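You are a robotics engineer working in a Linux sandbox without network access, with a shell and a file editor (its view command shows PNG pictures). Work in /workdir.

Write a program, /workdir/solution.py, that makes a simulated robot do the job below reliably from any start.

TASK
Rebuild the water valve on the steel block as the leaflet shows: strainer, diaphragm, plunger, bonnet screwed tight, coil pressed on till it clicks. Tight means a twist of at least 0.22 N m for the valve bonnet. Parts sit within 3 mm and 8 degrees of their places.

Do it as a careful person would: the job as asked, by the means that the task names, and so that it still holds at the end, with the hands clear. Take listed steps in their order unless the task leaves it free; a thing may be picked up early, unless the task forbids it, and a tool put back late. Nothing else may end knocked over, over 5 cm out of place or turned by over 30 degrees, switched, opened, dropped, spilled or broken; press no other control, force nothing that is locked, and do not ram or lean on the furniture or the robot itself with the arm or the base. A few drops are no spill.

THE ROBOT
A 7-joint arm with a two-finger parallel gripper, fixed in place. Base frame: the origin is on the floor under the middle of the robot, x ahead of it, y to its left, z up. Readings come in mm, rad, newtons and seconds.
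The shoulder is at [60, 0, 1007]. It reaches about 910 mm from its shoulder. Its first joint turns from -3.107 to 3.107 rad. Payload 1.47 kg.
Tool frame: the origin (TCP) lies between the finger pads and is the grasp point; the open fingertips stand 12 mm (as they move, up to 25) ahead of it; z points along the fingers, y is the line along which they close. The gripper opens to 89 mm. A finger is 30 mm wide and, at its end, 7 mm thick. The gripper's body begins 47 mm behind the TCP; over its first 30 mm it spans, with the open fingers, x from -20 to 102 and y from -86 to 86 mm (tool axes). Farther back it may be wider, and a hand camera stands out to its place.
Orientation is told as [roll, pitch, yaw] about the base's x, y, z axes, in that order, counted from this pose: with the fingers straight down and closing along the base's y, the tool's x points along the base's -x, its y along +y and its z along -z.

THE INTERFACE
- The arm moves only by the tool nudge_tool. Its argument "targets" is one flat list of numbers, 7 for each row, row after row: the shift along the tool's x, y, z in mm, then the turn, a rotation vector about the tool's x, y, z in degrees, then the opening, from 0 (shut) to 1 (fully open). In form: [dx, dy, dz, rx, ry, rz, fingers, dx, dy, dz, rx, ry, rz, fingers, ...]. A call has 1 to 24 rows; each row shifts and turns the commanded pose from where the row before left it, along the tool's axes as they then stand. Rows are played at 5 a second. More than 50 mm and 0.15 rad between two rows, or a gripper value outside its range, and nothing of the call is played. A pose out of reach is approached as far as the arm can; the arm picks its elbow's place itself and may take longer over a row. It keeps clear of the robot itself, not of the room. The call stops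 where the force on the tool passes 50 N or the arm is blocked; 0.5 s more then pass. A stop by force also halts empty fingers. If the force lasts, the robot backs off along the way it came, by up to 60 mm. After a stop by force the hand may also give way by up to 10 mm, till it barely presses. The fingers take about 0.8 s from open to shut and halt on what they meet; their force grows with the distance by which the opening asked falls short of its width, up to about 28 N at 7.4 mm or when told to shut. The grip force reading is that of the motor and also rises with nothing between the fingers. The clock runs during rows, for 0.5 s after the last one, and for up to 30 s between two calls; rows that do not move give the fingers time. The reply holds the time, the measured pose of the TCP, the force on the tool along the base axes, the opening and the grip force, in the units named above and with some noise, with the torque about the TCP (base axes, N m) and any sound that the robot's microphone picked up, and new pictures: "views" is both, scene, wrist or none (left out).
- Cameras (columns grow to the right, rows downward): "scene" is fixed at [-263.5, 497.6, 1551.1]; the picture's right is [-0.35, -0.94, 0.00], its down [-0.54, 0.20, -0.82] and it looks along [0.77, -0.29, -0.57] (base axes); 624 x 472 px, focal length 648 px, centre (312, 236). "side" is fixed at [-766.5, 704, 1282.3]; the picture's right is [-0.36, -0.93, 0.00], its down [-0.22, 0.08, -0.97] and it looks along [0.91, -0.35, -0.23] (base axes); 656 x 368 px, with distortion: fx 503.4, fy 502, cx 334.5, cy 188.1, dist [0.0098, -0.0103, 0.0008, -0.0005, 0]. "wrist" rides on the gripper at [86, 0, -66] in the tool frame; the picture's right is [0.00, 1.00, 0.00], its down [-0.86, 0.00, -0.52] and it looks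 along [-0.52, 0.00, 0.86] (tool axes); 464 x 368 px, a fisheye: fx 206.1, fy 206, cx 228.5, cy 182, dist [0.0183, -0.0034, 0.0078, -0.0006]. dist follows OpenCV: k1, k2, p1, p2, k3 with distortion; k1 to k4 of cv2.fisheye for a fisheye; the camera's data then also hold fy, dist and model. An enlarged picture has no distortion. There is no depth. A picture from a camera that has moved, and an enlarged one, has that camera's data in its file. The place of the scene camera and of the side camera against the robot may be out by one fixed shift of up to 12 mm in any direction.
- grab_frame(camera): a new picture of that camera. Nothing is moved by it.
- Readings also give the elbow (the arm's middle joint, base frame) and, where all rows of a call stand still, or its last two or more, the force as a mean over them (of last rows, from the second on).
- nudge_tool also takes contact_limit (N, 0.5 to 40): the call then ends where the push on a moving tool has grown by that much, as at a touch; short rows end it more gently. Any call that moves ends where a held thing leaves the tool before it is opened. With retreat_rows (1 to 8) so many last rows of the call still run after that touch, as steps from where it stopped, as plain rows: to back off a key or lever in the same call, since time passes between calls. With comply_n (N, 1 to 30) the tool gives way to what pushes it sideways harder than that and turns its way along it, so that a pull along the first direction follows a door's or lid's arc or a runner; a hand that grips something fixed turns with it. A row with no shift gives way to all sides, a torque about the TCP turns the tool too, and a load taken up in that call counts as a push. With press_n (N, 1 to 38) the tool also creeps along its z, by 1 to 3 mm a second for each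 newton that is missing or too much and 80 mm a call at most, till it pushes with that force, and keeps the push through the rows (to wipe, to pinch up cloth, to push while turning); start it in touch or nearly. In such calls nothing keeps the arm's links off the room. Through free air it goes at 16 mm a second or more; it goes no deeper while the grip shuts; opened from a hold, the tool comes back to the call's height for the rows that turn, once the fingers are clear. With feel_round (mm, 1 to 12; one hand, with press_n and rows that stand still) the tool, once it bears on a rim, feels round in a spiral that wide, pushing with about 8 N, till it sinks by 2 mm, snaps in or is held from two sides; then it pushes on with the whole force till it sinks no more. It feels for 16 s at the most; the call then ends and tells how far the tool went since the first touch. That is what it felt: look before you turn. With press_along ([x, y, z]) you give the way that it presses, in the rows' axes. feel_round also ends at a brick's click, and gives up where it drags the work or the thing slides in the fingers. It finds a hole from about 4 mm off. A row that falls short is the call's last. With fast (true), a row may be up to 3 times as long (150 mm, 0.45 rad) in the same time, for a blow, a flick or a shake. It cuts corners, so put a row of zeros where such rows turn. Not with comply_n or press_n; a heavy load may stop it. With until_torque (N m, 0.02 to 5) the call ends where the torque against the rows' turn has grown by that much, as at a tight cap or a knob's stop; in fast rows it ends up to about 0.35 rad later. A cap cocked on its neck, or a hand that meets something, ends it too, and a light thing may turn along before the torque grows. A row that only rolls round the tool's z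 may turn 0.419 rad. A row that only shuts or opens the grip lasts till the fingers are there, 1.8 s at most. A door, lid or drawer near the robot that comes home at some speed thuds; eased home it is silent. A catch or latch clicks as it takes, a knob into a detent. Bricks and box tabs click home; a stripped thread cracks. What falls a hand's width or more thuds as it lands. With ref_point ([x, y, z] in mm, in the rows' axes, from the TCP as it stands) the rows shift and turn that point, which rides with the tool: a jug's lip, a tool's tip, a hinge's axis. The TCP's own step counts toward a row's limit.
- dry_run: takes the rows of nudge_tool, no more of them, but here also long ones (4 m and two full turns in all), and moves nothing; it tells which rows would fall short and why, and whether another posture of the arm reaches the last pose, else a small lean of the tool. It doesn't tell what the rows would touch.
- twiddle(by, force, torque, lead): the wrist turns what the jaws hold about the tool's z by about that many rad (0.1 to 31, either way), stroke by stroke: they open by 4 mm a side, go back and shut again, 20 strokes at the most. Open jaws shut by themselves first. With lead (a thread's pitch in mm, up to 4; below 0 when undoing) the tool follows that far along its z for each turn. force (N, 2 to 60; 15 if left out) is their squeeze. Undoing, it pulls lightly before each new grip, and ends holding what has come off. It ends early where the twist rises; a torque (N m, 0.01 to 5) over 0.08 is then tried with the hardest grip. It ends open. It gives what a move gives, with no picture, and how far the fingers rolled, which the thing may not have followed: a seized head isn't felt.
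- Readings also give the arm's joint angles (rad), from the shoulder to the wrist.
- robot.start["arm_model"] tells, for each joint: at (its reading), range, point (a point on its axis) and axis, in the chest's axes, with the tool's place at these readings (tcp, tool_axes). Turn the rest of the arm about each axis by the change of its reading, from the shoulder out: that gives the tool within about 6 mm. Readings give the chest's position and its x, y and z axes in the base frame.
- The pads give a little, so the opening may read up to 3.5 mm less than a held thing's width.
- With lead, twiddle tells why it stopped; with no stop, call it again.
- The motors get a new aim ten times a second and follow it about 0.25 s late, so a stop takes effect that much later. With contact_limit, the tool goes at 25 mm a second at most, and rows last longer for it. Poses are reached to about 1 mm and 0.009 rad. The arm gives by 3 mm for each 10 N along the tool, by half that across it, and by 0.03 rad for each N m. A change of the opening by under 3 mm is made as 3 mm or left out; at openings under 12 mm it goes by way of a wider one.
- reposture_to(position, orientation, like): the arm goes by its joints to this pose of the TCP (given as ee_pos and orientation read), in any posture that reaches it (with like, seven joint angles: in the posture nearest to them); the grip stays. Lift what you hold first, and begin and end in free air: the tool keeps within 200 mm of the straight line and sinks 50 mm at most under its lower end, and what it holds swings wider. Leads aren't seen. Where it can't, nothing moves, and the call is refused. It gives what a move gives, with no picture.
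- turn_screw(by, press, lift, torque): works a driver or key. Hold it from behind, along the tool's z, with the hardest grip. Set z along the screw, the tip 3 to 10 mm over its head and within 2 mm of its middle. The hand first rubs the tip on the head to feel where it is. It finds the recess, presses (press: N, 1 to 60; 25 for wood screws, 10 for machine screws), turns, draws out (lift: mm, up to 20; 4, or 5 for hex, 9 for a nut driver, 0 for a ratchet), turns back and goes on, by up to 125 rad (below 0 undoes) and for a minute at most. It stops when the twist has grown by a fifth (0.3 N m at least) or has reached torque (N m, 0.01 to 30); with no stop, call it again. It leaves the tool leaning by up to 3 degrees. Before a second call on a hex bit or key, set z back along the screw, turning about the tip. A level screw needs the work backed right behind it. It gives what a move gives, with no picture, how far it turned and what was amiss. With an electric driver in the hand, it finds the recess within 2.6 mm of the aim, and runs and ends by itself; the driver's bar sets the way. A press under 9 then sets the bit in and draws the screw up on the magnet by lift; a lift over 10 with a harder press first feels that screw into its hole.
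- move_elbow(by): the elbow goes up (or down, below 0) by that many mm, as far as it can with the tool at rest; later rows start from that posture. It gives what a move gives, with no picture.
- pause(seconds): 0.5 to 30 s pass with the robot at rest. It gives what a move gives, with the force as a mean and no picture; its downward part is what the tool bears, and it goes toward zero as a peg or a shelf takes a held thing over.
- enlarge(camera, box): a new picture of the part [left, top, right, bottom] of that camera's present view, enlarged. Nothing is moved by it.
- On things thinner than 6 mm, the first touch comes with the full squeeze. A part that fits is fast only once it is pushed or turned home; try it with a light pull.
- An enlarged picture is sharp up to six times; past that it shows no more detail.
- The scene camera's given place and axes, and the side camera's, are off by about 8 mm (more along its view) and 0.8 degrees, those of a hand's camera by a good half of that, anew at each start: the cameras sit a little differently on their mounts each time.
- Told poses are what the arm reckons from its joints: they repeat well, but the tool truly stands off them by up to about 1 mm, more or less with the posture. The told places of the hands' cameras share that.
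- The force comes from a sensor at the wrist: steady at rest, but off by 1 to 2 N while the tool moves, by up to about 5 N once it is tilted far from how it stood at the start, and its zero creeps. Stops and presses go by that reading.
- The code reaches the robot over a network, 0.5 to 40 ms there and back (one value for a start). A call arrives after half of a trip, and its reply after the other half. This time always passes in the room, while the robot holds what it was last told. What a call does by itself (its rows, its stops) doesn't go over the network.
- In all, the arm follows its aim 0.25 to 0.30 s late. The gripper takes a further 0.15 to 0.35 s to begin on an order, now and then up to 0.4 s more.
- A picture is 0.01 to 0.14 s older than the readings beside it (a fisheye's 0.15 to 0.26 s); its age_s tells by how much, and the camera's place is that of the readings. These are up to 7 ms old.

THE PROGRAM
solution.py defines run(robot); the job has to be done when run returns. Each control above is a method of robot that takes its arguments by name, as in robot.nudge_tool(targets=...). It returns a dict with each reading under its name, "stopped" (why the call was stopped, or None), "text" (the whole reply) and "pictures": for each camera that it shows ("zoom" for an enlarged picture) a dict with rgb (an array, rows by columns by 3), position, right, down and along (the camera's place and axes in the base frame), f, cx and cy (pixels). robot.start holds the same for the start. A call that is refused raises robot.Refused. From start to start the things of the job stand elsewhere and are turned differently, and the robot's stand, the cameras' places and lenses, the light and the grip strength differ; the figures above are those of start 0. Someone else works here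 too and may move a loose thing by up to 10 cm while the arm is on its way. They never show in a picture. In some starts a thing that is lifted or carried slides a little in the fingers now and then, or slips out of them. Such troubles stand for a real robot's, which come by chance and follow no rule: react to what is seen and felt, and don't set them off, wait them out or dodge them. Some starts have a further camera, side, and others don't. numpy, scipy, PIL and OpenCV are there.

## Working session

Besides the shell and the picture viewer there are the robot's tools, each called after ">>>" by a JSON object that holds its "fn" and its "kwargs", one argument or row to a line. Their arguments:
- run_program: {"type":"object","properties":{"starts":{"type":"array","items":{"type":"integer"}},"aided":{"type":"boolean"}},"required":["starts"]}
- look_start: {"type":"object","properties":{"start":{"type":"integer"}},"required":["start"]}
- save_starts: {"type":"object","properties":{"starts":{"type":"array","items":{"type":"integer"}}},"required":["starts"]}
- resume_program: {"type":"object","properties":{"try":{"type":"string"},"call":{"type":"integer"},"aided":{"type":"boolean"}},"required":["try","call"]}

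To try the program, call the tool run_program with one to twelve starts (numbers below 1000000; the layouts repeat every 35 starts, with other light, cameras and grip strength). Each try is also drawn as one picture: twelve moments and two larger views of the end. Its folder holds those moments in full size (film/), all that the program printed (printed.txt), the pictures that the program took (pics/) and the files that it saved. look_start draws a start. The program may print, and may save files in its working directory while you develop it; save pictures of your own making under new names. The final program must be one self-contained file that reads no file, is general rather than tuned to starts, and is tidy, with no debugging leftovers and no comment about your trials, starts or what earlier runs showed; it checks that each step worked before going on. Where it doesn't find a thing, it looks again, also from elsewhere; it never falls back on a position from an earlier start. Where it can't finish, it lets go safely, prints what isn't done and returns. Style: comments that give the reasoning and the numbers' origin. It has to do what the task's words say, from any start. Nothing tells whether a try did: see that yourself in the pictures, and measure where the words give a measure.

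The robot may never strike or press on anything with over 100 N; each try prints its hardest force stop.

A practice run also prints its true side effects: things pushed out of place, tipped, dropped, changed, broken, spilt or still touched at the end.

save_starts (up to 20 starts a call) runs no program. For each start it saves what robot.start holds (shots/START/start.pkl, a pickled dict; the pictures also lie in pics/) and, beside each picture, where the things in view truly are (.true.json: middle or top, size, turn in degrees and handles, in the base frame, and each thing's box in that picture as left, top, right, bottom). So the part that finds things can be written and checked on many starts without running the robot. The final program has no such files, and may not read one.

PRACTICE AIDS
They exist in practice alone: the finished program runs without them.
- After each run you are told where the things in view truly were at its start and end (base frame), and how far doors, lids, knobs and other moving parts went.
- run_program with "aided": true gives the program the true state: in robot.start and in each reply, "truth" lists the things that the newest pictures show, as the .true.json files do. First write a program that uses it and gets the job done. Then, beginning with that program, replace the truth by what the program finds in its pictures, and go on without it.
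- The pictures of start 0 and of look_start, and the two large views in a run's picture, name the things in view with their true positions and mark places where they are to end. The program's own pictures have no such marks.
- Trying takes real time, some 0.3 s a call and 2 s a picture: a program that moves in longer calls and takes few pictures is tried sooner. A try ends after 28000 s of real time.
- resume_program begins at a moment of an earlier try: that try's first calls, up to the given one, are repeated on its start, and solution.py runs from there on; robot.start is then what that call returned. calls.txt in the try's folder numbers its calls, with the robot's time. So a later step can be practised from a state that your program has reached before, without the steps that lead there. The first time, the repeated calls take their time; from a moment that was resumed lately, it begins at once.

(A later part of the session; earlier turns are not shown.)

```bash
cd /workdir && wc -l src/* && cat build.sh && cat src/1_*.py src/2_*.py
```

```text
   218 src/1_geometry.py
   154 src/2_models.py
   298 src/3_vision.py
   174 src/4_arm.py
   291 src/5_bench.py
   269 src/6_finder.py
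   346 src/7_hands.py
   280 src/8_job.py
  2030 total
#!/bin/bash
cd /workdir; python3 - "$@" <<'P'
import glob,sys
fs=sorted(glob.glob('src/[1-9]_*.py'))
if 'dbg' in sys.argv: fs+=['dev/tail.py','dev/tail2.py']
open('solution.py','w').write('\n\n\n'.join(open(f).read().strip('\n') for f in fs)+'\n')
P
python3 -c "import solution" 
"""Rebuilds the water valve: strainer, diaphragm, plunger, bonnet and coil.

Every thing is a small model made of tubes and boxes. It is found by searching
pictures for the model's edges and measured by fitting those edges. The same
models keep the hand and the arm clear of everything that is not being handled.

Lengths are in mm, angles in rad, forces in N. A pose is a 4 x 4 matrix, in the
base frame unless its name says otherwise.
"""
from contextlib import suppress
from functools import partial
from itertools import chain, product

import cv2
import numpy as np
from numpy.linalg import inv, norm
from scipy.spatial import cKDTree
from scipy.spatial.transform import Rotation

DEG = np.pi / 180
UP = np.array([0.0, 0.0, 1.0])
FINGERS_DOWN = np.diag([-1.0, 1.0, -1.0])  # the tool's axes at orientation zero


class GiveUp(Exception):
    """The job cannot be finished; the message says why."""


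class Upset(Exception):
    """A step went wrong in a way that a fresh look and another go may mend."""


# ---------------------------------------------------------------- poses

def turn(x=0.0, y=0.0, z=0.0):
    """The pose that turns by the rotation vector (x, y, z)."""
    pose = np.eye(4)
    pose[:3, :3] = cv2.Rodrigues(np.array([x, y, z], float))[0]
    return pose


def shift(x=0.0, y=0.0, z=0.0):
    pose = np.eye(4)
    pose[:3, 3] = x, y, z
    return pose


def pose_of(position, axes=np.eye(3)):
    pose = shift(*position)
    pose[:3, :3] = axes
    return pose


def nudged(six):
    """The pose made of a shift (first three) and a rotation vector (last three)."""
    return shift(*six[:3]) @ turn(*six[3:])


def rotvec(pose):
    return Rotation.from_matrix(pose[:3, :3]).as_rotvec()


def carry(pose, points):
    return points @ pose[:3, :3].T + pose[:3, 3]


def unit(vectors):
    return vectors / np.maximum(norm(vectors, axis=-1, keepdims=True), 1e-9)


def midway(values):
    return (values.min() + values.max()) / 2


def wrap(angle, period=2 * np.pi):
    return (angle + period / 2) % period - period / 2


def heading(vector):
    return np.arctan2(vector[1], vector[0])


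def tilt_of(pose):
    """How far the pose's z axis stands from upright."""
    return np.arccos(np.clip(pose[2, 2], -1, 1))


def circle(count):
    return np.arange(count) * 2 * np.pi / count


def grid(reach, step):
    """Level offsets on a square grid that covers +-reach."""
    ticks = np.arange(-reach + step / 2, reach, step)
    return np.array([(x, y, 0.0) for x in ticks for y in ticks])


# ---------------------------------------------------------------- solids

SKIN = 0.25  # a line of sight that grazes a solid by less than this still passes


def slab_span(start, way, low, high):
    """The stretch of start + t * way that lies between low and high."""
    way = np.where(np.abs(way) < 1e-9, 1e-9, way)
    a, b = (low - start) / way, (high - start) / way
    return np.minimum(a, b), np.maximum(a, b)


class Box:
    def __init__(self, xs, ys, zs):
        self.low, self.high = np.sort(np.array([xs, ys, zs], float), axis=1).T

    def hides(self, points, ways):
        first, last = slab_span(points, ways, self.low + SKIN, self.high - SKIN)
        return np.maximum(first.max(1), 0) < np.minimum(last.min(1), 1)

    def distance(self, points):
        out = np.maximum(self.low - points, points - self.high)
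        return norm(np.maximum(out, 0), axis=-1) + np.minimum(out.max(-1), 0)

    def surface(self, step):
        ticks = [np.linspace(a, b, int((b - a) / step) + 2) for a, b in zip(self.low, self.high)]
        points = np.stack(np.meshgrid(*ticks), -1).reshape(-1, 3)
        return points[self.distance(points) > -1e-6]


class Tube:
    """An upright cylinder about (x, 0), hollow if it has a bore."""

    def __init__(self, radius, zs, bore=0.0, x=0.0):
        self.radius, self.zs, self.bore, self.axis = radius, zs, bore, np.array([x, 0.0])

    def span_within(self, radius, points, ways):
        off, ways = points[:, :2] - self.axis, ways[:, :2]
        square = (ways ** 2).sum(1) + 1e-9
        nearest = -(off * ways).sum(1) / square
        half = np.sqrt(np.maximum(nearest ** 2 - ((off ** 2).sum(1) - radius ** 2) / square, 0))
        return nearest - half, nearest + half

    def hides(self, points, ways):
        first, last = slab_span(points[:, 2], ways[:, 2], self.zs[0] + SKIN, self.zs[1] - SKIN)
        enters, leaves = self.span_within(self.radius - SKIN, points, ways)
        first, last = np.maximum(np.maximum(first, enters), 0), np.minimum(np.minimum(last, leaves), 1)
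        if not self.bore:
            return first < last
        enters, leaves = self.span_within(self.bore + SKIN, points, ways)
        return (first < last) & ((first < enters) | (last > leaves))

    def distance(self, points):
        aside = norm(points[..., :2] - self.axis, axis=-1) - self.radius
        along = np.maximum(self.zs[0] - points[..., 2], points[..., 2] - self.zs[1])
        return np.hypot(np.maximum(aside, 0), np.maximum(along, 0)) + np.minimum(np.maximum(aside, along), 0)

    def surface(self, step):
        heights = np.linspace(*self.zs, int((self.zs[1] - self.zs[0]) / step) + 2)
        return np.vstack([ring(self.radius, z, self.axis[0], step)[:, :3] for z in heights])


# An edge is a table of samples: three columns for a point, three for the edge's direction there.

def ring(radius, z, x=0.0, step=2.0):
    angles = circle(max(16, int(2 * np.pi * radius / step)))
    cos, sin = np.cos(angles), np.sin(angles)
    return np.c_[x + radius * cos, radius * sin, z + 0 * cos, -sin, cos, 0 * cos]


def line(a, b, step=2.0):
    a, b = np.array(a, float), np.array(b, float)
    count = max(2, int(norm(b - a) / step))
    along = (np.arange(count) + 1.0) / (count + 1)  # corners are left out: they have no direction
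    return np.c_[a + along[:, None] * (b - a), np.tile(unit(b - a), (count, 1))]


def rectangle(xs, ys, z, step=2.0):
    corners = [(xs[0], ys[0], z), (xs[1], ys[0], z), (xs[1], ys[1], z), (xs[0], ys[1], z)]
    return np.vstack([line(corners[i - 1], corners[i], step) for i in range(4)])


def box_edges(xs, ys, zs):
    posts = [line((x, y, zs[0]), (x, y, zs[1])) for x in xs for y in ys]
    return np.vstack(posts + [rectangle(xs, ys, z) for z in zs])


class Thing:
    """Solids and their visible edges, in the thing's own frame, and where it is (None: not known)."""

    def __init__(self, name, solids, edges=(), walls=(), pose=None):
        self.name, self.solids, self.walls, self.pose = name, solids, walls, pose
        self.edges = np.vstack([np.zeros((0, 6)), *edges])
        self.squeeze = 1.0  # a soft thing is narrower along its y while it is held

    def hides(self, points, eye, pose=None):
        back = inv(self.pose if pose is None else pose)
        points = carry(back, points)
        ways = carry(back, eye) - points
        return np.any([solid.hides(points, ways) for solid in self.solids], axis=0)

    def distance(self, points):
        points = carry(inv(self.pose), points)
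        return np.min([solid.distance(points) for solid in self.solids], axis=0)

    def outline(self, pose, eye, others=()):
        """The edge samples that show from eye, with the two sides of each round wall."""
        own_eye = carry(inv(pose), eye)
        edges = [self.edges]
        for radius, low, high in self.walls:
            spread = np.arccos(min(1.0, radius / max(norm(own_eye[:2]), 1e-6)))
            for angle in heading(own_eye) + spread, heading(own_eye) - spread:
                x, y = radius * np.cos(angle), radius * np.sin(angle)
                edges.append(line((x, y, low), (x, y, high)))
        edges = np.vstack(edges)
        edges = edges[~self.hides(carry(pose, edges[:, :3]), eye, pose)] * np.tile([1, self.squeeze, 1], 2)
        for other in others:
            edges = edges[~other.hides(carry(pose, edges[:, :3]), eye)]
        return edges


# ---------------------------------------------------------------- the things
# Sizes are the parts' own, measured in close pictures to about 0.2 mm.

INLET_X, CHAMBER_X = -42.0, 20.0
BOARD_SIZE, BOARD_FLOOR, BOARD_RIM = (200.0, 140.0), 8.0, 14.0


def valve_body():
    """Origin under the middle of the steel block, x towards the outlet, the label at -y."""
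    solids = [Box((-85, 85), (-55, 55), (0, 13)), Box((-56, 56), (-28, 28), (13, 15.7)),
              Box((INLET_X, CHAMBER_X), (-10, 10), (15, 36)), Box((CHAMBER_X, 66), (-6, 6), (24, 36)),
              Tube(18, (15, 44), x=CHAMBER_X), Tube(18, (44, 53), 14.3, CHAMBER_X),
              Tube(13, (15, 42), x=INLET_X), Tube(13, (42, 55), 9.5, INLET_X)]
    edges = [rectangle((-85, 85), (-55, 55), 12.8, 6), rectangle((-42, 42), (-48, -34), 14.2, 4),
             rectangle((-55.9, 55.9), (-27.9, 27.9), 15.7, 5),
             ring(18, 53.2, CHAMBER_X), ring(14.3, 52.7, CHAMBER_X), ring(3.9, 44, CHAMBER_X),
             ring(13, 56, INLET_X), ring(9.5, 54.75, INLET_X), ring(5.9, 42.1, INLET_X)]
    return Thing("valve body", solids, edges)


def parts_board():
    """A tray with a ring-shaped socket on its floor. The ring's edges tell which way round it lies."""
    xs, ys = [(-side / 2, side / 2) for side in BOARD_SIZE]
    rims = [Box((x, x - 4 * np.sign(x)), ys, (0, BOARD_RIM)) for x in xs]
    rims += [Box(xs, (y, y - 4 * np.sign(y)), (0, BOARD_RIM)) for y in ys]
    socket = Box((51.5, 69.5), (-42.5, -24.5), (0, 15))
    edges = [ring(radius, 15, step=1.5) + (60.5, -33.5, 0, 0, 0, 0) for radius in (6, 9)]
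    return Thing("board", [Box(xs, ys, (0, BOARD_FLOOR)), *rims, socket], edges)


class Part(Thing):
    """A valve part. Its origin is the middle of its base and z is its axis.

    seat     its origin in the body's frame when it has been put in
    mouth    the height in that frame at which its base can first meet the valve
    rim      the lowest height in that frame at which its base can be caught on a rim
    grip     from above: (width held, fingertips' height over the base, place on the pads along tool x)
    waists   from the side: (width held, from, to along the axis)
    tips     the angles from upright, in degrees, at which it can also come to rest
    rights   the lean, in degrees, from which it safely rocks upright: well short of its tipping point
    key      the edges that show its turn about z, and repeat the turn after which it looks the same
    soft     whether it flattens in the grip (to a little over half its width) and springs back
    alike    whether its two ends look nearly alike, although only one way up is right
    """

    def __init__(self, name, solids, edges, walls, seat, mouth, rim, grip, waists, tips, rights,
                 colour=None, key=(), repeat=0.0, soft=False, alike=False):
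        super().__init__(name, solids, [*edges, *key], walls)
        self.seat, self.mouth, self.rim, self.grip, self.waists = shift(*seat), mouth, rim, grip, waists
        self.tips, self.rights, self.colour, self.soft, self.alike = tips, rights * DEG, colour, soft, alike
        self.key, self.repeat = Thing("key", solids, key), repeat
        self.skin = np.vstack([solid.surface(4.0) for solid in solids])
        self.height = self.skin[:, 2].max()
        self.size = norm(self.skin - self.height / 2 * UP, axis=1).max()
        self.mirages = []  # places where it seemed to be, but a closer look said no

    def middle(self, pose=None):
        return carry(self.pose if pose is None else pose, self.height / 2 * UP)

    def doubt_at(self, pose):
        """What is taken off a find's share for each time that the part was wrongly seen there."""
        return 0.1 * sum(norm(self.middle(pose) - place) < 10 for place in self.mirages)

    def ways_up(self, pose):
        """The pose, and the same turned end for end if the part could be mistaken for that."""
        return [pose] + [pose @ shift(z=self.height) @ turn(y=np.pi)] * self.alike

    def spins(self, degrees):
        return [turn(z=spin) for spin in np.arange(0, self.repeat or 1e-3, degrees * DEG)]

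    def resting(self, pose):
        """The pose moved so that the part's middle is over the origin and it touches the ground there."""
        return shift(*-self.middle(pose)[:2], -carry(pose, self.skin)[:, 2].min()) @ pose

    def stances(self, tip):
        """The ways to rest on level ground with the axis tipped by so many degrees."""
        lying = 0 < tip < 180
        poses = [self.resting(turn(z=yaw) @ turn(y=tip * DEG) @ spin)
                 for yaw in circle(24 if lying else 1) for spin in self.spins(60 if lying else 20)]
        lowest = min(self.middle(pose)[2] for pose in poses)
        return [pose for pose in poses if self.middle(pose)[2] < lowest + 1]  # it does not balance on its key


def valve_parts():
    """In the leaflet's order. Tab along the body, terminal away from the label: both are yaw 0."""
    tab = (-7.4, 7.4), (-1.95, 1.95), (12.9, 26.4)
    terminal = (-8.9, 8.9), (13, 21.9), (8.1, 23.8)
    pins = [Box((x - 0.4, x + 0.4), (21.9, 28), (13.5, 18.4)) for x in (-5, 5)]
    pin_edges = [line((x, *a), (x, *b), 2.5) for x in (-5.4, -4.6, 4.6, 5.4)
                 for a, b in (((22, 13.5), (28, 13.5)), ((28, 13.5), (28, 18.4)), ((28, 18.4), (22, 18.4)))]
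    strainer = Part(
        "strainer", [Tube(9.1, (0, 12.9)), Box(*tab)],
        [ring(9.1, z) for z in (1.15, 2.8, 10.7, 12.9)], [(9.1, 1, 12.9)],
        seat=(INLET_X, 0, 42), mouth=56, rim=51, grip=(3.9, 16.5, 5), waists=[(18.2, 1, 12.9)],
        tips=(90,), rights=24, colour="blue", key=[box_edges(*tab)], repeat=np.pi)
    diaphragm = Part(
        "diaphragm", [Tube(14, (0, 3.2)), Tube(8, (3, 12.5)), Tube(8, (12.5, 19.5), 5.6)],
        [ring(14, 3), ring(8, 4.1), ring(8, 20.1), ring(5.55, 18.9)], [(8, 4.1, 20)],
        seat=(CHAMBER_X, 0, 44), mouth=54, rim=51, grip=(16, 12.5, 4), waists=[(16, 4, 20), (28, 0, 3.2)],
        tips=(110, 180), rights=48, colour="black", soft=True)
    plunger = Part(
        "plunger", [Tube(5, (1.2, 26.8)), Tube(3.8, (0, 28))],
        [ring(5, z, step=1.5) for z in (1.2, 13.2, 14.8, 26.8)] + [ring(3.8, z) for z in (0, 28)], [(5, 1.2, 26.8)],
        seat=(CHAMBER_X, 0, 57), mouth=64, rim=63, grip=(10, 13, 5), waists=[(10, 1, 26.8)],
        tips=(90,), rights=10)
    bonnet = Part(
        "bonnet", [Tube(22.7, (0, 19), 19), Tube(22.7, (12, 19)), Tube(13, (19, 23)), Tube(7.5, (23, 54.5)),
                   Tube(5.9, (54, 56))],
        [ring(23, 0.3), ring(23, 19.1), ring(13, 23.1), ring(13, 20.1), ring(7.5, 23.1), ring(7.5, 54.5),
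         ring(5.9, 56)], [(23, 0.5, 19), (7.5, 23, 54.5)],
        seat=(CHAMBER_X, 0, 51), mouth=86, rim=54, grip=(46, 8, 0), waists=[(15, 24, 54.5)],
        tips=(90, 113), rights=20)
    coil = Part(
        "coil", [Tube(16, (0.8, 27.2), 9.5), Tube(15.2, (0, 2), 9.5), Tube(15.2, (1.5, 28), 8), Box(*terminal), *pins],
        [ring(16, z) for z in (0.85, 2.85, 25.15, 27.15)] + [ring(9.5, 0), ring(8, 1.5), ring(8, 28)], [(16, 1, 27)],
        seat=(CHAMBER_X, 0, 67.8), mouth=100, rim=75, grip=(32, 9, 0), waists=[(32, 1, 27)],
        tips=(90, 180), rights=28, colour="red", key=[box_edges(*terminal), *pin_edges], repeat=2 * np.pi, alike=True)
    return [strainer, diaphragm, plunger, bonnet, coil]


FULL_OPENING = 88.7
EMPTY = 1.2  # shut fingers with nothing between them read less than this
PAD_HALF = 15.0
CAMERA_AT = np.array([86.0, 0.0, -66.0])


def fingertip(opening):
    """How far the tips stand ahead of the TCP: 55 mm links carry them, 12 mm open and 25 mm shut."""
    return np.sqrt(55 ** 2 - (opening / 2 - 8.9) ** 2) - 30


def finger_boxes(opening):
    """Each finger's pad, its backing, and the link that rises outward from it."""
    boxes, tip = [], fingertip(opening)
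    for side in -1, 1:
        for half, inner, outer, front, back in ((PAD_HALF, 0, 7, 0, 40), (8, 7, 13.5, 9, 50),
                                                (14, 0, 22, 40, 75), (6, 20, 36, 48, 95), (6, 36, 51, 57, 100)):
            ys = side * (opening / 2 + inner), side * (opening / 2 + outer)
            boxes.append(Box((-half, half), ys, (tip - back, tip - front)))
    return boxes


# The gripper's body and flange, the box on its back, the camera and the camera's strut.
HAND_BOXES = [Box((-26, 26), (-52, 52), (-85, -47)), Box((-38, 38), (-53, 53), (-200, -85)),
              Box((-56, -30), (-17, 17), (-120, -83)), Box((74, 108), (-13, 13), (-99, -66)),
              Box((38, 76), (-7, 7), (-128, -90))]
HAND_SKIN = np.vstack([box.surface(22.0) for box in HAND_BOXES])


def hand_skin(opening):
    return np.vstack([HAND_SKIN] + [box.surface(7.0 if i % 5 < 2 else 14.0)
                                    for i, box in enumerate(finger_boxes(opening))])
```

```bash
cd /workdir && cat src/3_*.py src/4_*.py
```

```text
# ---------------------------------------------------------------- pictures

EDGE_BINS = 8


class View:
    """A picture with its camera.

    mend is the hand camera's mounting error, shared by all its views and filled in by the
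    calibration; fingers are what stood in the way when the picture was taken.
    """

    def __init__(self, picture, mend=np.eye(4), fingers=None):
        self.rgb, self.mend, self.fingers = picture["rgb"], mend, [fingers] if fingers else []
        u, _, vt = np.linalg.svd(np.array([picture["right"], picture["down"], picture["along"]], float).T)
        self.told = pose_of(picture["position"], u @ vt)
        self.focal = np.array([picture["f"], picture.get("fy", picture["f"])])
        self.centre = np.array([picture["cx"], picture["cy"]]) - 0.5  # told from the pixel's corner
        self.fisheye = np.array(picture["dist"]) if picture.get("model") == "fisheye" else None
        self.size = np.array(self.rgb.shape[1::-1])
        smooth = cv2.GaussianBlur(self.rgb.astype(np.float32), (0, 0), 0.8)
        self.slopes = [cv2.Sobel(smooth, -1, dx, 1 - dx, scale=1 / 8) for dx in (1, 0)]
        self.steepness = np.sqrt((self.slopes[0] ** 2 + self.slopes[1] ** 2).sum(2))
        self.grain = max(float(np.percentile(self.steepness, 35)), 0.6)  # most of a picture is blank

    @property
    def camera(self):
        return self.told @ self.mend

    @property
    def eye(self):
        return self.camera[:3, 3]

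    def bend(self, angle):
        return 1 + np.polyval(np.r_[self.fisheye[::-1], 0], angle ** 2)

    def project(self, points, camera=None):
        seen = carry(inv(self.camera if camera is None else camera), points)
        if self.fisheye is None:
            return seen[..., :2] / np.maximum(seen[..., 2:], 1.0) * self.focal + self.centre
        aside = norm(seen[..., :2], axis=-1, keepdims=True) + 1e-9
        angle = np.arctan2(aside, seen[..., 2:])
        return seen[..., :2] / aside * angle * self.bend(angle) * self.focal + self.centre

    def rays(self, pixels):
        flat = (np.asarray(pixels, float) - self.centre) / self.focal
        aside = norm(flat, axis=-1, keepdims=True) + 1e-9
        angle = np.arctan(aside) if self.fisheye is None else aside / self.bend(aside / self.bend(aside))
        return np.concatenate([flat / aside * np.sin(angle), np.cos(angle)], -1) @ self.camera[:3, :3].T

    def on_level(self, pixels, height):
        rays = self.rays(pixels)
        return self.eye + rays * (height - self.eye[2]) / np.minimum(rays[..., 2:], -0.05)

    def inside(self, pixels, margin=3):
        return ((pixels >= margin) & (pixels < self.size - 1 - margin)).all(-1)

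    def scale(self, point):
        """Pixels to the mm around a point."""
        pixels = self.project(np.array([point, point + self.camera[:3, 0]]))
        return norm(pixels[1] - pixels[0])

    def traced(self, thing, pose, others=()):
        """A thing's visible edge points (own frame), their pixels, and the edges' normals there."""
        edges = thing.outline(pose, self.eye, [*others, *self.fingers])
        pixels = self.project(carry(pose, edges[:, :3]))
        along = unit(self.project(carry(pose, edges[:, :3] + 0.1 * edges[:, 3:])) - pixels)
        return edges[:, :3], pixels, along[:, ::-1] * (1, -1)

    def slope(self, pixels, ways):
        """The colour's steepness at rows of pixels, each row along its own way."""
        pixels = pixels.astype(np.float32)
        gx, gy = [cv2.remap(s, pixels, None, cv2.INTER_CUBIC) for s in self.slopes]
        return norm(gx * ways[:, None, :1] + gy * ways[:, None, 1:], axis=2)

    def edge_maps(self, slack):
        """For each of EDGE_BINS directions: how well an edge of it shows within slack pixels, 0 to 1.

        Part of the mean over all directions is taken off, or clutter would match everything.
        """
        strength = np.minimum(self.steepness / (8 * self.grain), 1) * (self.steepness > 2.5 * self.grain)
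        kernel = cv2.getStructuringElement(cv2.MORPH_ELLIPSE, (2 * int(slack) + 1,) * 2)
        maps = []
        for angle in circle(EDGE_BINS) / 2:
            share = norm(self.slopes[0] * np.cos(angle) + self.slopes[1] * np.sin(angle), axis=2)
            share /= self.steepness + 1e-6
            maps.append(cv2.dilate((strength * share ** 8).astype(np.float32), kernel))
        maps = np.array([cv2.GaussianBlur(m, (0, 0), 0.3 + slack / 3) for m in maps])
        return maps - 0.5 * maps.mean(0)

    def colour(self, name):
        """Where the picture has this colour, once its bright greys (the table) are made white."""
        rgb = cv2.GaussianBlur(self.rgb.astype(np.float32), (0, 0), 0.7) + 4
        light = rgb.mean(2)
        greys = (np.ptp(rgb, axis=2) < 0.3 * light) & (light > 30)
        bright = greys & (light >= np.percentile(light[greys], 70)) if greys.any() else light > 0
        r, g, b = np.moveaxis(rgb / np.median(rgb[bright], axis=0), 2, 0)
        return {"wood": (b < 0.68 * r) & (g > 0.5 * r) & (g < 0.88 * r) & (b < 0.9 * g) & (r > 0.2),
                "red": (g < 0.48 * r) & (b < 0.52 * r) & (r > 0.2),
                "blue": (r < 0.55 * b) & (g < 0.85 * b) & (b > 0.25),
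                "black": np.maximum(np.maximum(r, g), b) < 0.33}[name]


def search(view, thing, stances, cells, reach, step, others=(), plane=np.eye(3)):
    """Tries a thing at every grid point within reach of each cell, in each stance.

    The grid is level, or spanned by the first two rows of plane. Returns (score, pose) for the
    best try of each cell, the best first. What shows of the thing is worked out once a cell,
    as it hardly changes within one.
    """
    if not len(cells):
        return []
    maps = view.edge_maps(max(1.0, 0.6 * step * view.scale(np.mean(cells, axis=0))))
    offsets, found = grid(reach, step) @ plane, []
    for cell in cells:
        tries = []
        for stance in stances:
            pose = shift(*cell) @ stance
            points, _, normals = view.traced(thing, pose, others)
            if len(points) < 20:
                continue
            some = np.linspace(0, len(points) - 1, min(len(points), 90)).astype(int)
            bins = np.round(np.arctan2(normals[some, 1], normals[some, 0]) * EDGE_BINS / np.pi).astype(int)
            pixels = view.project(carry(pose, points[some]) + offsets[:, None])
            u, v = np.moveaxis(np.clip(np.round(pixels), 0, view.size - 1).astype(int), 2, 0)
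            scores = (maps[bins % EDGE_BINS, v, u] * view.inside(pixels)).mean(1)
            tries.append((scores.max(), shift(*offsets[scores.argmax()]) @ pose))
        found += sorted(tries, key=lambda entry: -entry[0])[:1]
    return sorted(found, key=lambda entry: -entry[0])


class Match:
    """The picture's edges that lie nearest to a thing's, within reach pixels."""

    def __init__(self, view, thing, pose, reach, others=()):
        points, pixels, normals = view.traced(thing, pose, others)
        shown = view.inside(pixels)
        self.view, self.points, self.pixels, self.normals = view, points[shown], pixels[shown], normals[shown]
        self.sought = self.normals
        if not shown.any():
            return
        steps = np.arange(-np.ceil(reach) - 0.5, np.ceil(reach) + 0.6, 0.5)
        probes = self.pixels[:, None] + self.normals[:, None] * steps[:, None]
        across, along = view.slope(probes, self.normals), view.slope(probes, self.normals[:, ::-1] * (1, -1))
        here = across[:, 1:-1]
        peaks = (here > across[:, :-2]) & (here >= across[:, 2:])
        peaks &= (here > 2.5 * view.grain) & (here > 1.8 * along[:, 1:-1])
        worth = peaks * np.sqrt(here) * np.exp(-(steps[1:-1] / reach) ** 2)
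        rows, best = np.arange(len(worth)), worth.argmax(1) + 1
        before, top, after = (across[rows, best + k] for k in (-1, 0, 1))
        offsets = steps[best] + 0.25 * (before - after) / np.minimum(before - 2 * top + after, -1e-6)
        hit = worth.max(1) > 0
        self.pixels = (self.pixels + self.normals * offsets[:, None])[hit]
        self.points, self.normals = self.points[hit], self.normals[hit]

    def misses(self, pose, camera_change=np.eye(4)):
        pixels = self.view.project(carry(pose, self.points), self.view.camera @ camera_change)
        return ((pixels - self.pixels) * self.normals).sum(1)


def evidence(view, thing, pose, others, miss):
    """The count of edge samples found within 0.4 mm, less `miss` for each one that is not.

    Unlike a share, this does not favour a pose that hides its telling edges and so misses nothing.
    """
    match = Match(view, thing, pose, max(1.5, 0.4 * view.scale(pose[:3, 3])), others)
    return len(match.points) - miss * (len(match.sought) - len(match.points))


def adjust(misses, doubt, start, noise):
    """Robust least squares for a few unknowns, each expected within its doubt of zero."""
    values = np.array(start, float)
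    for _ in range(4):
        now = misses(values)
        slopes = np.array([misses(values + 1e-3 * d) - now for d in np.diag(doubt)]).T * 1e3
        # Neighbouring edge samples err together, so four of them count as one.
        weights = 0.25 / (noise ** 2 + now ** 2)
        normal = slopes.T @ (slopes * weights[:, None]) + np.eye(len(values))
        values -= doubt * np.linalg.solve(normal, slopes.T @ (weights * now) + values / doubt)
    return values


def fit(views, thing, guess, doubt, reach, others=(), about=None):
    """Fits a thing's edges, which lie within reach mm of the guess.

    doubt tells how far the guess may be out along and round the axes of the frame `about`
    (the thing's own if left out). Returns the pose and the share of its edges that show there.
    """
    about = guess if about is None else about
    doubt, inner = np.maximum(doubt, 1e-4), inv(about) @ guess
    scales = [view.scale(guess[:3, 3]) for view in views]

    def posed(six):
        return about @ nudged(six) @ inner

    six, fine = np.zeros(6), 0.3 if len(views) == 1 else 0.5  # the arm's error differs from view to view
    for mm in *np.geomspace(reach, fine + 0.05, 5), fine + 0.05:
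        reaches = [max(1.5, mm * scale) for scale in scales]
        matches = [Match(view, thing, posed(six), px, others) for view, px in zip(views, reaches)]
        if sum(len(match.points) for match in matches) < 12:
            return guess, 0.0
        six = adjust(lambda v: np.concatenate([m.misses(posed(v)) for m in matches]), doubt, six,
                     max(0.5, np.mean(reaches) / 3))
    # The share is that of the direction in which it is lowest: one long straight edge proves nothing.
    found = np.vstack([m.normals[np.abs(m.misses(posed(six))) < max(0.8, fine * scale)]
                       for m, scale in zip(matches, scales)])
    sought = np.vstack([match.sought for match in matches])
    shares = np.linalg.eigvals(np.linalg.solve(sought.T @ sought + 2 * np.eye(2), found.T @ found))
    return posed(six), shares.real.min()


def crossing(eyes, points):
    """The point nearest to the lines of sight from each eye through its point."""
    across = [np.eye(3) - np.outer(way, way) for way in unit(np.subtract(points, eyes))]
    return np.linalg.solve(sum(across), sum(a @ eye for a, eye in zip(across, eyes)))


def find_board(view, height=None):
    """The board's pose from its wooden outline, or None. Its known size tells its height if that is not given."""
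    wood = cv2.morphologyEx(view.colour("wood").astype(np.uint8), cv2.MORPH_OPEN, np.ones((2, 2)))
    wood = cv2.morphologyEx(wood, cv2.MORPH_CLOSE, np.ones((3, 3)))
    best, least = None, 0.15
    for contour in cv2.findContours(wood, cv2.RETR_EXTERNAL, cv2.CHAIN_APPROX_NONE)[0]:
        pixels = contour[:, 0].astype(float)
        if cv2.contourArea(contour) < 600 or not view.inside(pixels, 1).all():
            continue
        level = view.eye[2] - 500 if height is None else height + BOARD_RIM - 3
        outline = view.on_level(pixels, level)[:, :2].astype(np.float32)
        middle, sides, angle = cv2.minAreaRect(outline)
        ratios = np.sort(sides)[::-1] / BOARD_SIZE
        top = np.r_[middle, level]
        if height is None:
            top, ratios = view.eye + (top - view.eye) / ratios.mean(), ratios / ratios.mean()
        # A wrong shape, ragged corners and a hollow outline all count against a patch.
        area = sides[0] * sides[1]
        fault = np.abs(ratios - 1).max() + 0.6 * (1 - cv2.contourArea(cv2.convexHull(outline)) / area)
        fault += 0.2 * (1 - cv2.contourArea(outline) / area)
        if fault < least:
            yaw = (angle + 90 * (sides[0] < sides[1])) * DEG
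            best, least = shift(*top - (BOARD_RIM - 3) * UP) @ turn(z=yaw), fault
    return best


def patches(view, pixels):
    """The 9 x 9 grey values round each of the rows of pixels, scaled so that a dot product tells likeness."""
    spots = pixels.astype(np.float32)[:, :, None] + grid(4.5, 1)[:, :2].astype(np.float32)
    grey = cv2.remap(view.rgb.mean(2, dtype=np.float32), spots.reshape(len(spots), -1, 2), None, cv2.INTER_LINEAR)
    grey = grey.reshape(spots.shape[:3])
    return unit(grey - grey.mean(2, keepdims=True))


def stereo_points(first, second):
    """Corners of the first view, each placed along its ray where the second view clearly shows it too."""
    corners = cv2.goodFeaturesToTrack(cv2.cvtColor(first.rgb, cv2.COLOR_RGB2GRAY), 1200, 0.01, 3)
    nearness, points = np.linspace(1 / 2000, 1 / 80, 170), [np.zeros((0, 3))]  # steps of half a pixel
    for here in np.array_split(corners, len(corners) // 100 + 1) if corners is not None else []:
        tries = first.eye + first.rays(here) / nearness[:, None]
        likeness = (patches(first, here) * patches(second, second.project(tries))).sum(2)
        rows, best = np.arange(len(here)), likeness[:, 1:-1].argmax(1) + 1
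        before, top, after = (likeness[rows, best + k] for k in (-1, 0, 1))
        rival = np.where(np.abs(np.arange(len(nearness)) - best[:, None]) > 4, likeness, 0).max(1)
        best = best + 0.5 * np.clip((before - after) / np.minimum(before - 2 * top + after, -1e-6), -1, 1)
        depth = 1 / np.interp(best, np.arange(len(nearness)), nearness)
        clear = (top > 0.88) & (1 - rival > 2.5 * (1 - top))
        points.append((first.eye + first.rays(here[:, 0]) * depth[:, None])[clear])
    points = np.vstack(points)
    return points[~np.any([f.hides(points, view.eye) for view in (first, second) for f in view.fingers], axis=0)]


def leaning_sheet(points, table, eye):
    """The leaflet as a thick slab behind the plane that most of the raised corners share, or None."""
    random, best = np.random.default_rng(0), np.zeros(len(points), bool)
    high = points[:, 2] > table + 75  # lower ones may belong to the valve or its parts
    for _ in range(300 * (high.sum() >= 12)):
        a, b, c = random.choice(points[high], 3, replace=False)
        normal = unit(np.cross(b - a, c - a))
        near = np.abs((points - a) @ normal) < 5
        # Its stand leans it at about 60 degrees.
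        if 0.3 < abs(normal[2]) < 0.7 and near.sum() + near[high].sum() > best.sum() + best[high].sum():
            best = near
    if best.sum() < 25 or best[high].sum() < 12:
        return None
    middle = points[best].mean(0)
    normal = np.linalg.svd(points[best] - middle, full_matrices=False)[2][2]
    normal *= np.sign(normal[2])
    level = unit(np.cross(UP, normal))
    slope = np.cross(normal, level)
    pose = pose_of(middle - slope * (middle[2] - table) / slope[2], np.c_[level, slope, normal])
    along = carry(inv(pose), points[best])[:, 0]
    along = along[np.abs(along - np.median(along)) < 400]
    # It is an A3 sheet whose print ends within 20 mm of its edges. An end close to the camera was
    # seen whole; at a far end the rest of the 420 mm may be hidden. 130 mm behind it take in its stand.
    ends = np.array([along.min(), along.max()])
    seen = np.abs(ends - carry(inv(pose), eye)[0]) < 150
    ends += np.where(seen & ~seen[::-1], 20, max(20, 400 - np.ptp(ends))) * (-1, 1)
    return Thing("leaflet", [Box(ends, (0, 310), (-130, 3))], pose=pose)


# ---------------------------------------------------------------- the arm

LINK_RADIUS = 65.0  # the links show up to 50 mm in the fixed cameras' pictures; the rest is margin


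class Joints:
    """The arm's own model, to know beforehand where its joints and links would go."""

    def __init__(self, start):
        model = start["arm_model"]
        self.chest = pose_of(start["chest position"], np.array(start["chest axes"], float).T)
        self.at, self.limits = np.array(model["at"]), np.array(model["range"])
        self.points, self.axes = np.array(model["point"], float), unit(np.array(model["axis"], float))
        self.tool = pose_of(model["tcp"], np.array(model["tool_axes"], float).T)
        self.shoulder = carry(self.chest, self.points[0])
        self.span = norm(self.points[3] - self.points[1]) + norm(self.points[5] - self.points[3])

    def forward(self, angles):
        pose, points, axes = self.chest, [], []
        for point, axis, change in zip(self.points, self.axes, angles - self.at):
            points.append(carry(pose, point))
            axes.append(pose[:3, :3] @ axis)
            step = turn(*axis * change)
            step[:3, 3] = point - step[:3, :3] @ point
            pose = pose @ step
        return pose @ self.tool, np.array(points), np.array(axes)

    @staticmethod
    def skeleton(tool, points, axes):
        """Points of the elbow, forearm and wrist such that every link stays within LINK_RADIUS of one.

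        The forearm runs along joint 5's axis, and at its end bends aside to reach round joint 6.
        """
        forearm = points[5] - np.outer(np.arange(0, 340, 55), axes[4])
        wrist = carry(tool, np.outer([-170, -225, -280], UP))
        return np.vstack([points[3], forearm, wrist, forearm[:2] + 45 * axes[5], forearm[:2] - 45 * axes[5]])

    def solve(self, angles, goal):
        """The angles and the skeleton that give this pose with the least change, or None.

        Straight, the arm is neither exact nor stiff, so the last 3 mm of its span stay unused.
        """
        for _ in range(25):
            tool, points, axes = self.forward(angles)
            # A turn counts as the way that it makes at 250 mm, the hand's length.
            error = np.r_[goal[:3, 3] - tool[:3, 3], 250 * cv2.Rodrigues(goal[:3, :3] @ tool[:3, :3].T)[0][:, 0]]
            if norm(error) < 1:
                bent = norm(points[5] - points[1]) < self.span - 3
                return (angles, self.skeleton(tool, points, axes)) if bent else None
            slopes = np.c_[np.cross(axes, tool[:3, 3] - points), 250 * axes].T
            change = slopes.T @ np.linalg.solve(slopes @ slopes.T + 25 * np.eye(6), error)
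            angles = angles + change * min(1, 0.5 / np.abs(change).max())
        return None

    def allowed(self, angles, spare=0.0):
        """Clear of the joints' ends, and of a straight wrist, through which joints 5 and 7 would spin."""
        within = np.abs(angles - self.limits.mean(1)) < np.ptp(self.limits, axis=1) / 2 - 0.15 - spare
        return within.all() and angles[5] > 0.2 + spare


def split(pose):
    """A tool pose as its yaw and the tilt (a rotation vector in the base's axes) that follows the yaw."""
    z, w = Rotation.from_matrix(pose[:3, :3] @ FINGERS_DOWN).as_quat()[2:]
    yaw = 2 * np.arctan2(z, w)
    return yaw, rotvec(pose @ inv(tool_pose((0, 0, 0), yaw)))


def tool_pose(position, yaw, tilt=(0, 0, 0)):
    return shift(*position) @ turn(*tilt) @ turn(z=yaw) @ pose_of((0, 0, 0), FINGERS_DOWN)


def between(start, goal, step=35.0, swing=0.14, long_way=False):
    """Poses along the straight line to the goal, at most step mm and swing rad apart."""
    (yaw, tilt), (last_yaw, last_tilt) = split(start), split(goal)
    way, spin = goal[:3, 3] - start[:3, 3], wrap(last_yaw - yaw)
    spin -= 2 * np.pi * np.sign(spin) * long_way
    count = int(max(norm(way) / step, (abs(spin) + norm(last_tilt - tilt)) / swing)) + 1
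    return [tool_pose(start[:3, 3] + t * way, yaw + t * spin, tilt + t * (last_tilt - tilt))
            for t in np.arange(1, count + 1) / count]


class Arm:
    """The robot's controls in terms of poses."""

    def __init__(self, robot):
        self.robot, self.joints = robot, Joints(robot.start)
        self.mend, self.heard, self.dropped = np.eye(4), "", False
        self.read(robot.start)
        self.lens = View(robot.start["pictures"]["wrist"])
        self.mount = inv(self.tool) @ self.lens.told
        self.aim, self.opening = self.tool, min(self.width, FULL_OPENING)

    def read(self, reply):
        axes = Rotation.from_euler("xyz", reply["orientation"]).as_matrix() @ FINGERS_DOWN
        self.tool, self.angles = pose_of(reply["ee_pos"], axes), np.array(reply["joint angles"])
        self.width, self.torque = reply["width"], np.array(reply["ft_torque"])
        self.heard += str(reply.get("heard") or "")
        self.dropped |= "left the tool" in (reply["stopped"] or "")
        return reply["stopped"]

    def play(self, poses, **limits):
        """Goes through the poses. Returns why the arm stopped early, or None."""
        for first in range(0, len(poses), 24):
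            rows = []
            for pose in poses[first:first + 24]:
                # The robot rounds each row's shift to 0.1 mm; what that leaves out goes into the next row.
                step = inv(self.aim) @ pose
                shifts, turns = np.round(step[:3, 3], 1), np.round(rotvec(step) / DEG, 2)
                self.aim = self.aim @ nudged([*shifts, *turns * DEG])
                rows += [*shifts, *turns, self.opening / FULL_OPENING]
            stopped = self.read(self.robot.nudge_tool(targets=[float(x) for x in rows], **limits))
            if stopped:
                self.aim = self.tool
                return stopped
        return None

    def move(self, poses):
        """A move through free air that ends at rest, so that readings and pictures agree."""
        stopped = self.play(poses + poses[-1:] * 2)
        if stopped:
            raise Upset(f"the move was stopped ({stopped})")
        # Rows count from the robot's own aim. Beyond its usual error, that aim is not where ours is.
        gap = inv(self.aim) @ self.tool
        if norm(gap[:3, 3]) > 1.5 or norm(rotvec(gap)) > 0.012:
            self.aim = self.tool

    def feel(self, *goals, force, step=2.0):
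        """Creeps through the goals till the push has grown by force. Returns whether it did."""
        poses = [pose for a, b in zip((self.aim, *goals), goals) for pose in between(a, b, step)]
        stopped = self.play(poses, contact_limit=force)
        if stopped and "as much as was asked" not in stopped:
            raise Upset(f"the move was stopped ({stopped})")
        return bool(stopped)

    def raise_elbow(self):
        """Loops of the hand let the elbow drift sideways, and joints 1 and 3 towards their ends."""
        if abs(self.angles[2]) > 0.45 and abs(self.angles[1]) > 0.25:
            with suppress(self.robot.Refused):
                self.read(self.robot.move_elbow(by=250))
            self.move([self.aim])

    def back_off(self, distance):
        """Draws the hand back along the fingers, as far of the distance as the arm reaches."""
        poses = between(self.aim, self.aim @ shift(z=-distance), 6)
        self.move([self.aim] + [pose for pose in poses if self.joints.solve(self.angles, pose)])

    def corrected(self, goal):
        """The aim that brings the tool, as it now stands off its aim, to the goal."""
        return shift(*self.aim[:3, 3] - self.tool[:3, 3]) @ goal

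    def got_to(self, poses):
        """Which pose of a turn the tool has come to."""
        return np.argmin([norm(rotvec(inv(pose) @ self.tool)) for pose in poses])

    def set_opening(self, opening):
        self.opening = float(np.clip(opening, 0, FULL_OPENING))
        self.play([self.aim])

    def view(self, picture):
        return View(picture, self.mend, Thing("fingers", finger_boxes(self.width) + HAND_BOXES[:1], pose=self.tool))

    def look(self):
        return self.view(self.robot.grab_frame(camera="wrist")["pictures"]["wrist"])

    def zoom(self, point, radius):
        """An enlarged picture of what lies within radius of the point."""
        camera = self.tool @ self.mount @ self.mend
        middle = self.lens.project(np.asarray(point), camera)
        half = np.clip(self.lens.focal[0] * radius / norm(point - camera[:3, 3]), 24, 125)
        middle = np.clip(middle, half, self.lens.size - half)
        box = [int(x) for x in (*middle - half, *middle + half)]
        return self.view(self.robot.enlarge(camera="wrist", box=box)["pictures"]["zoom"])
```

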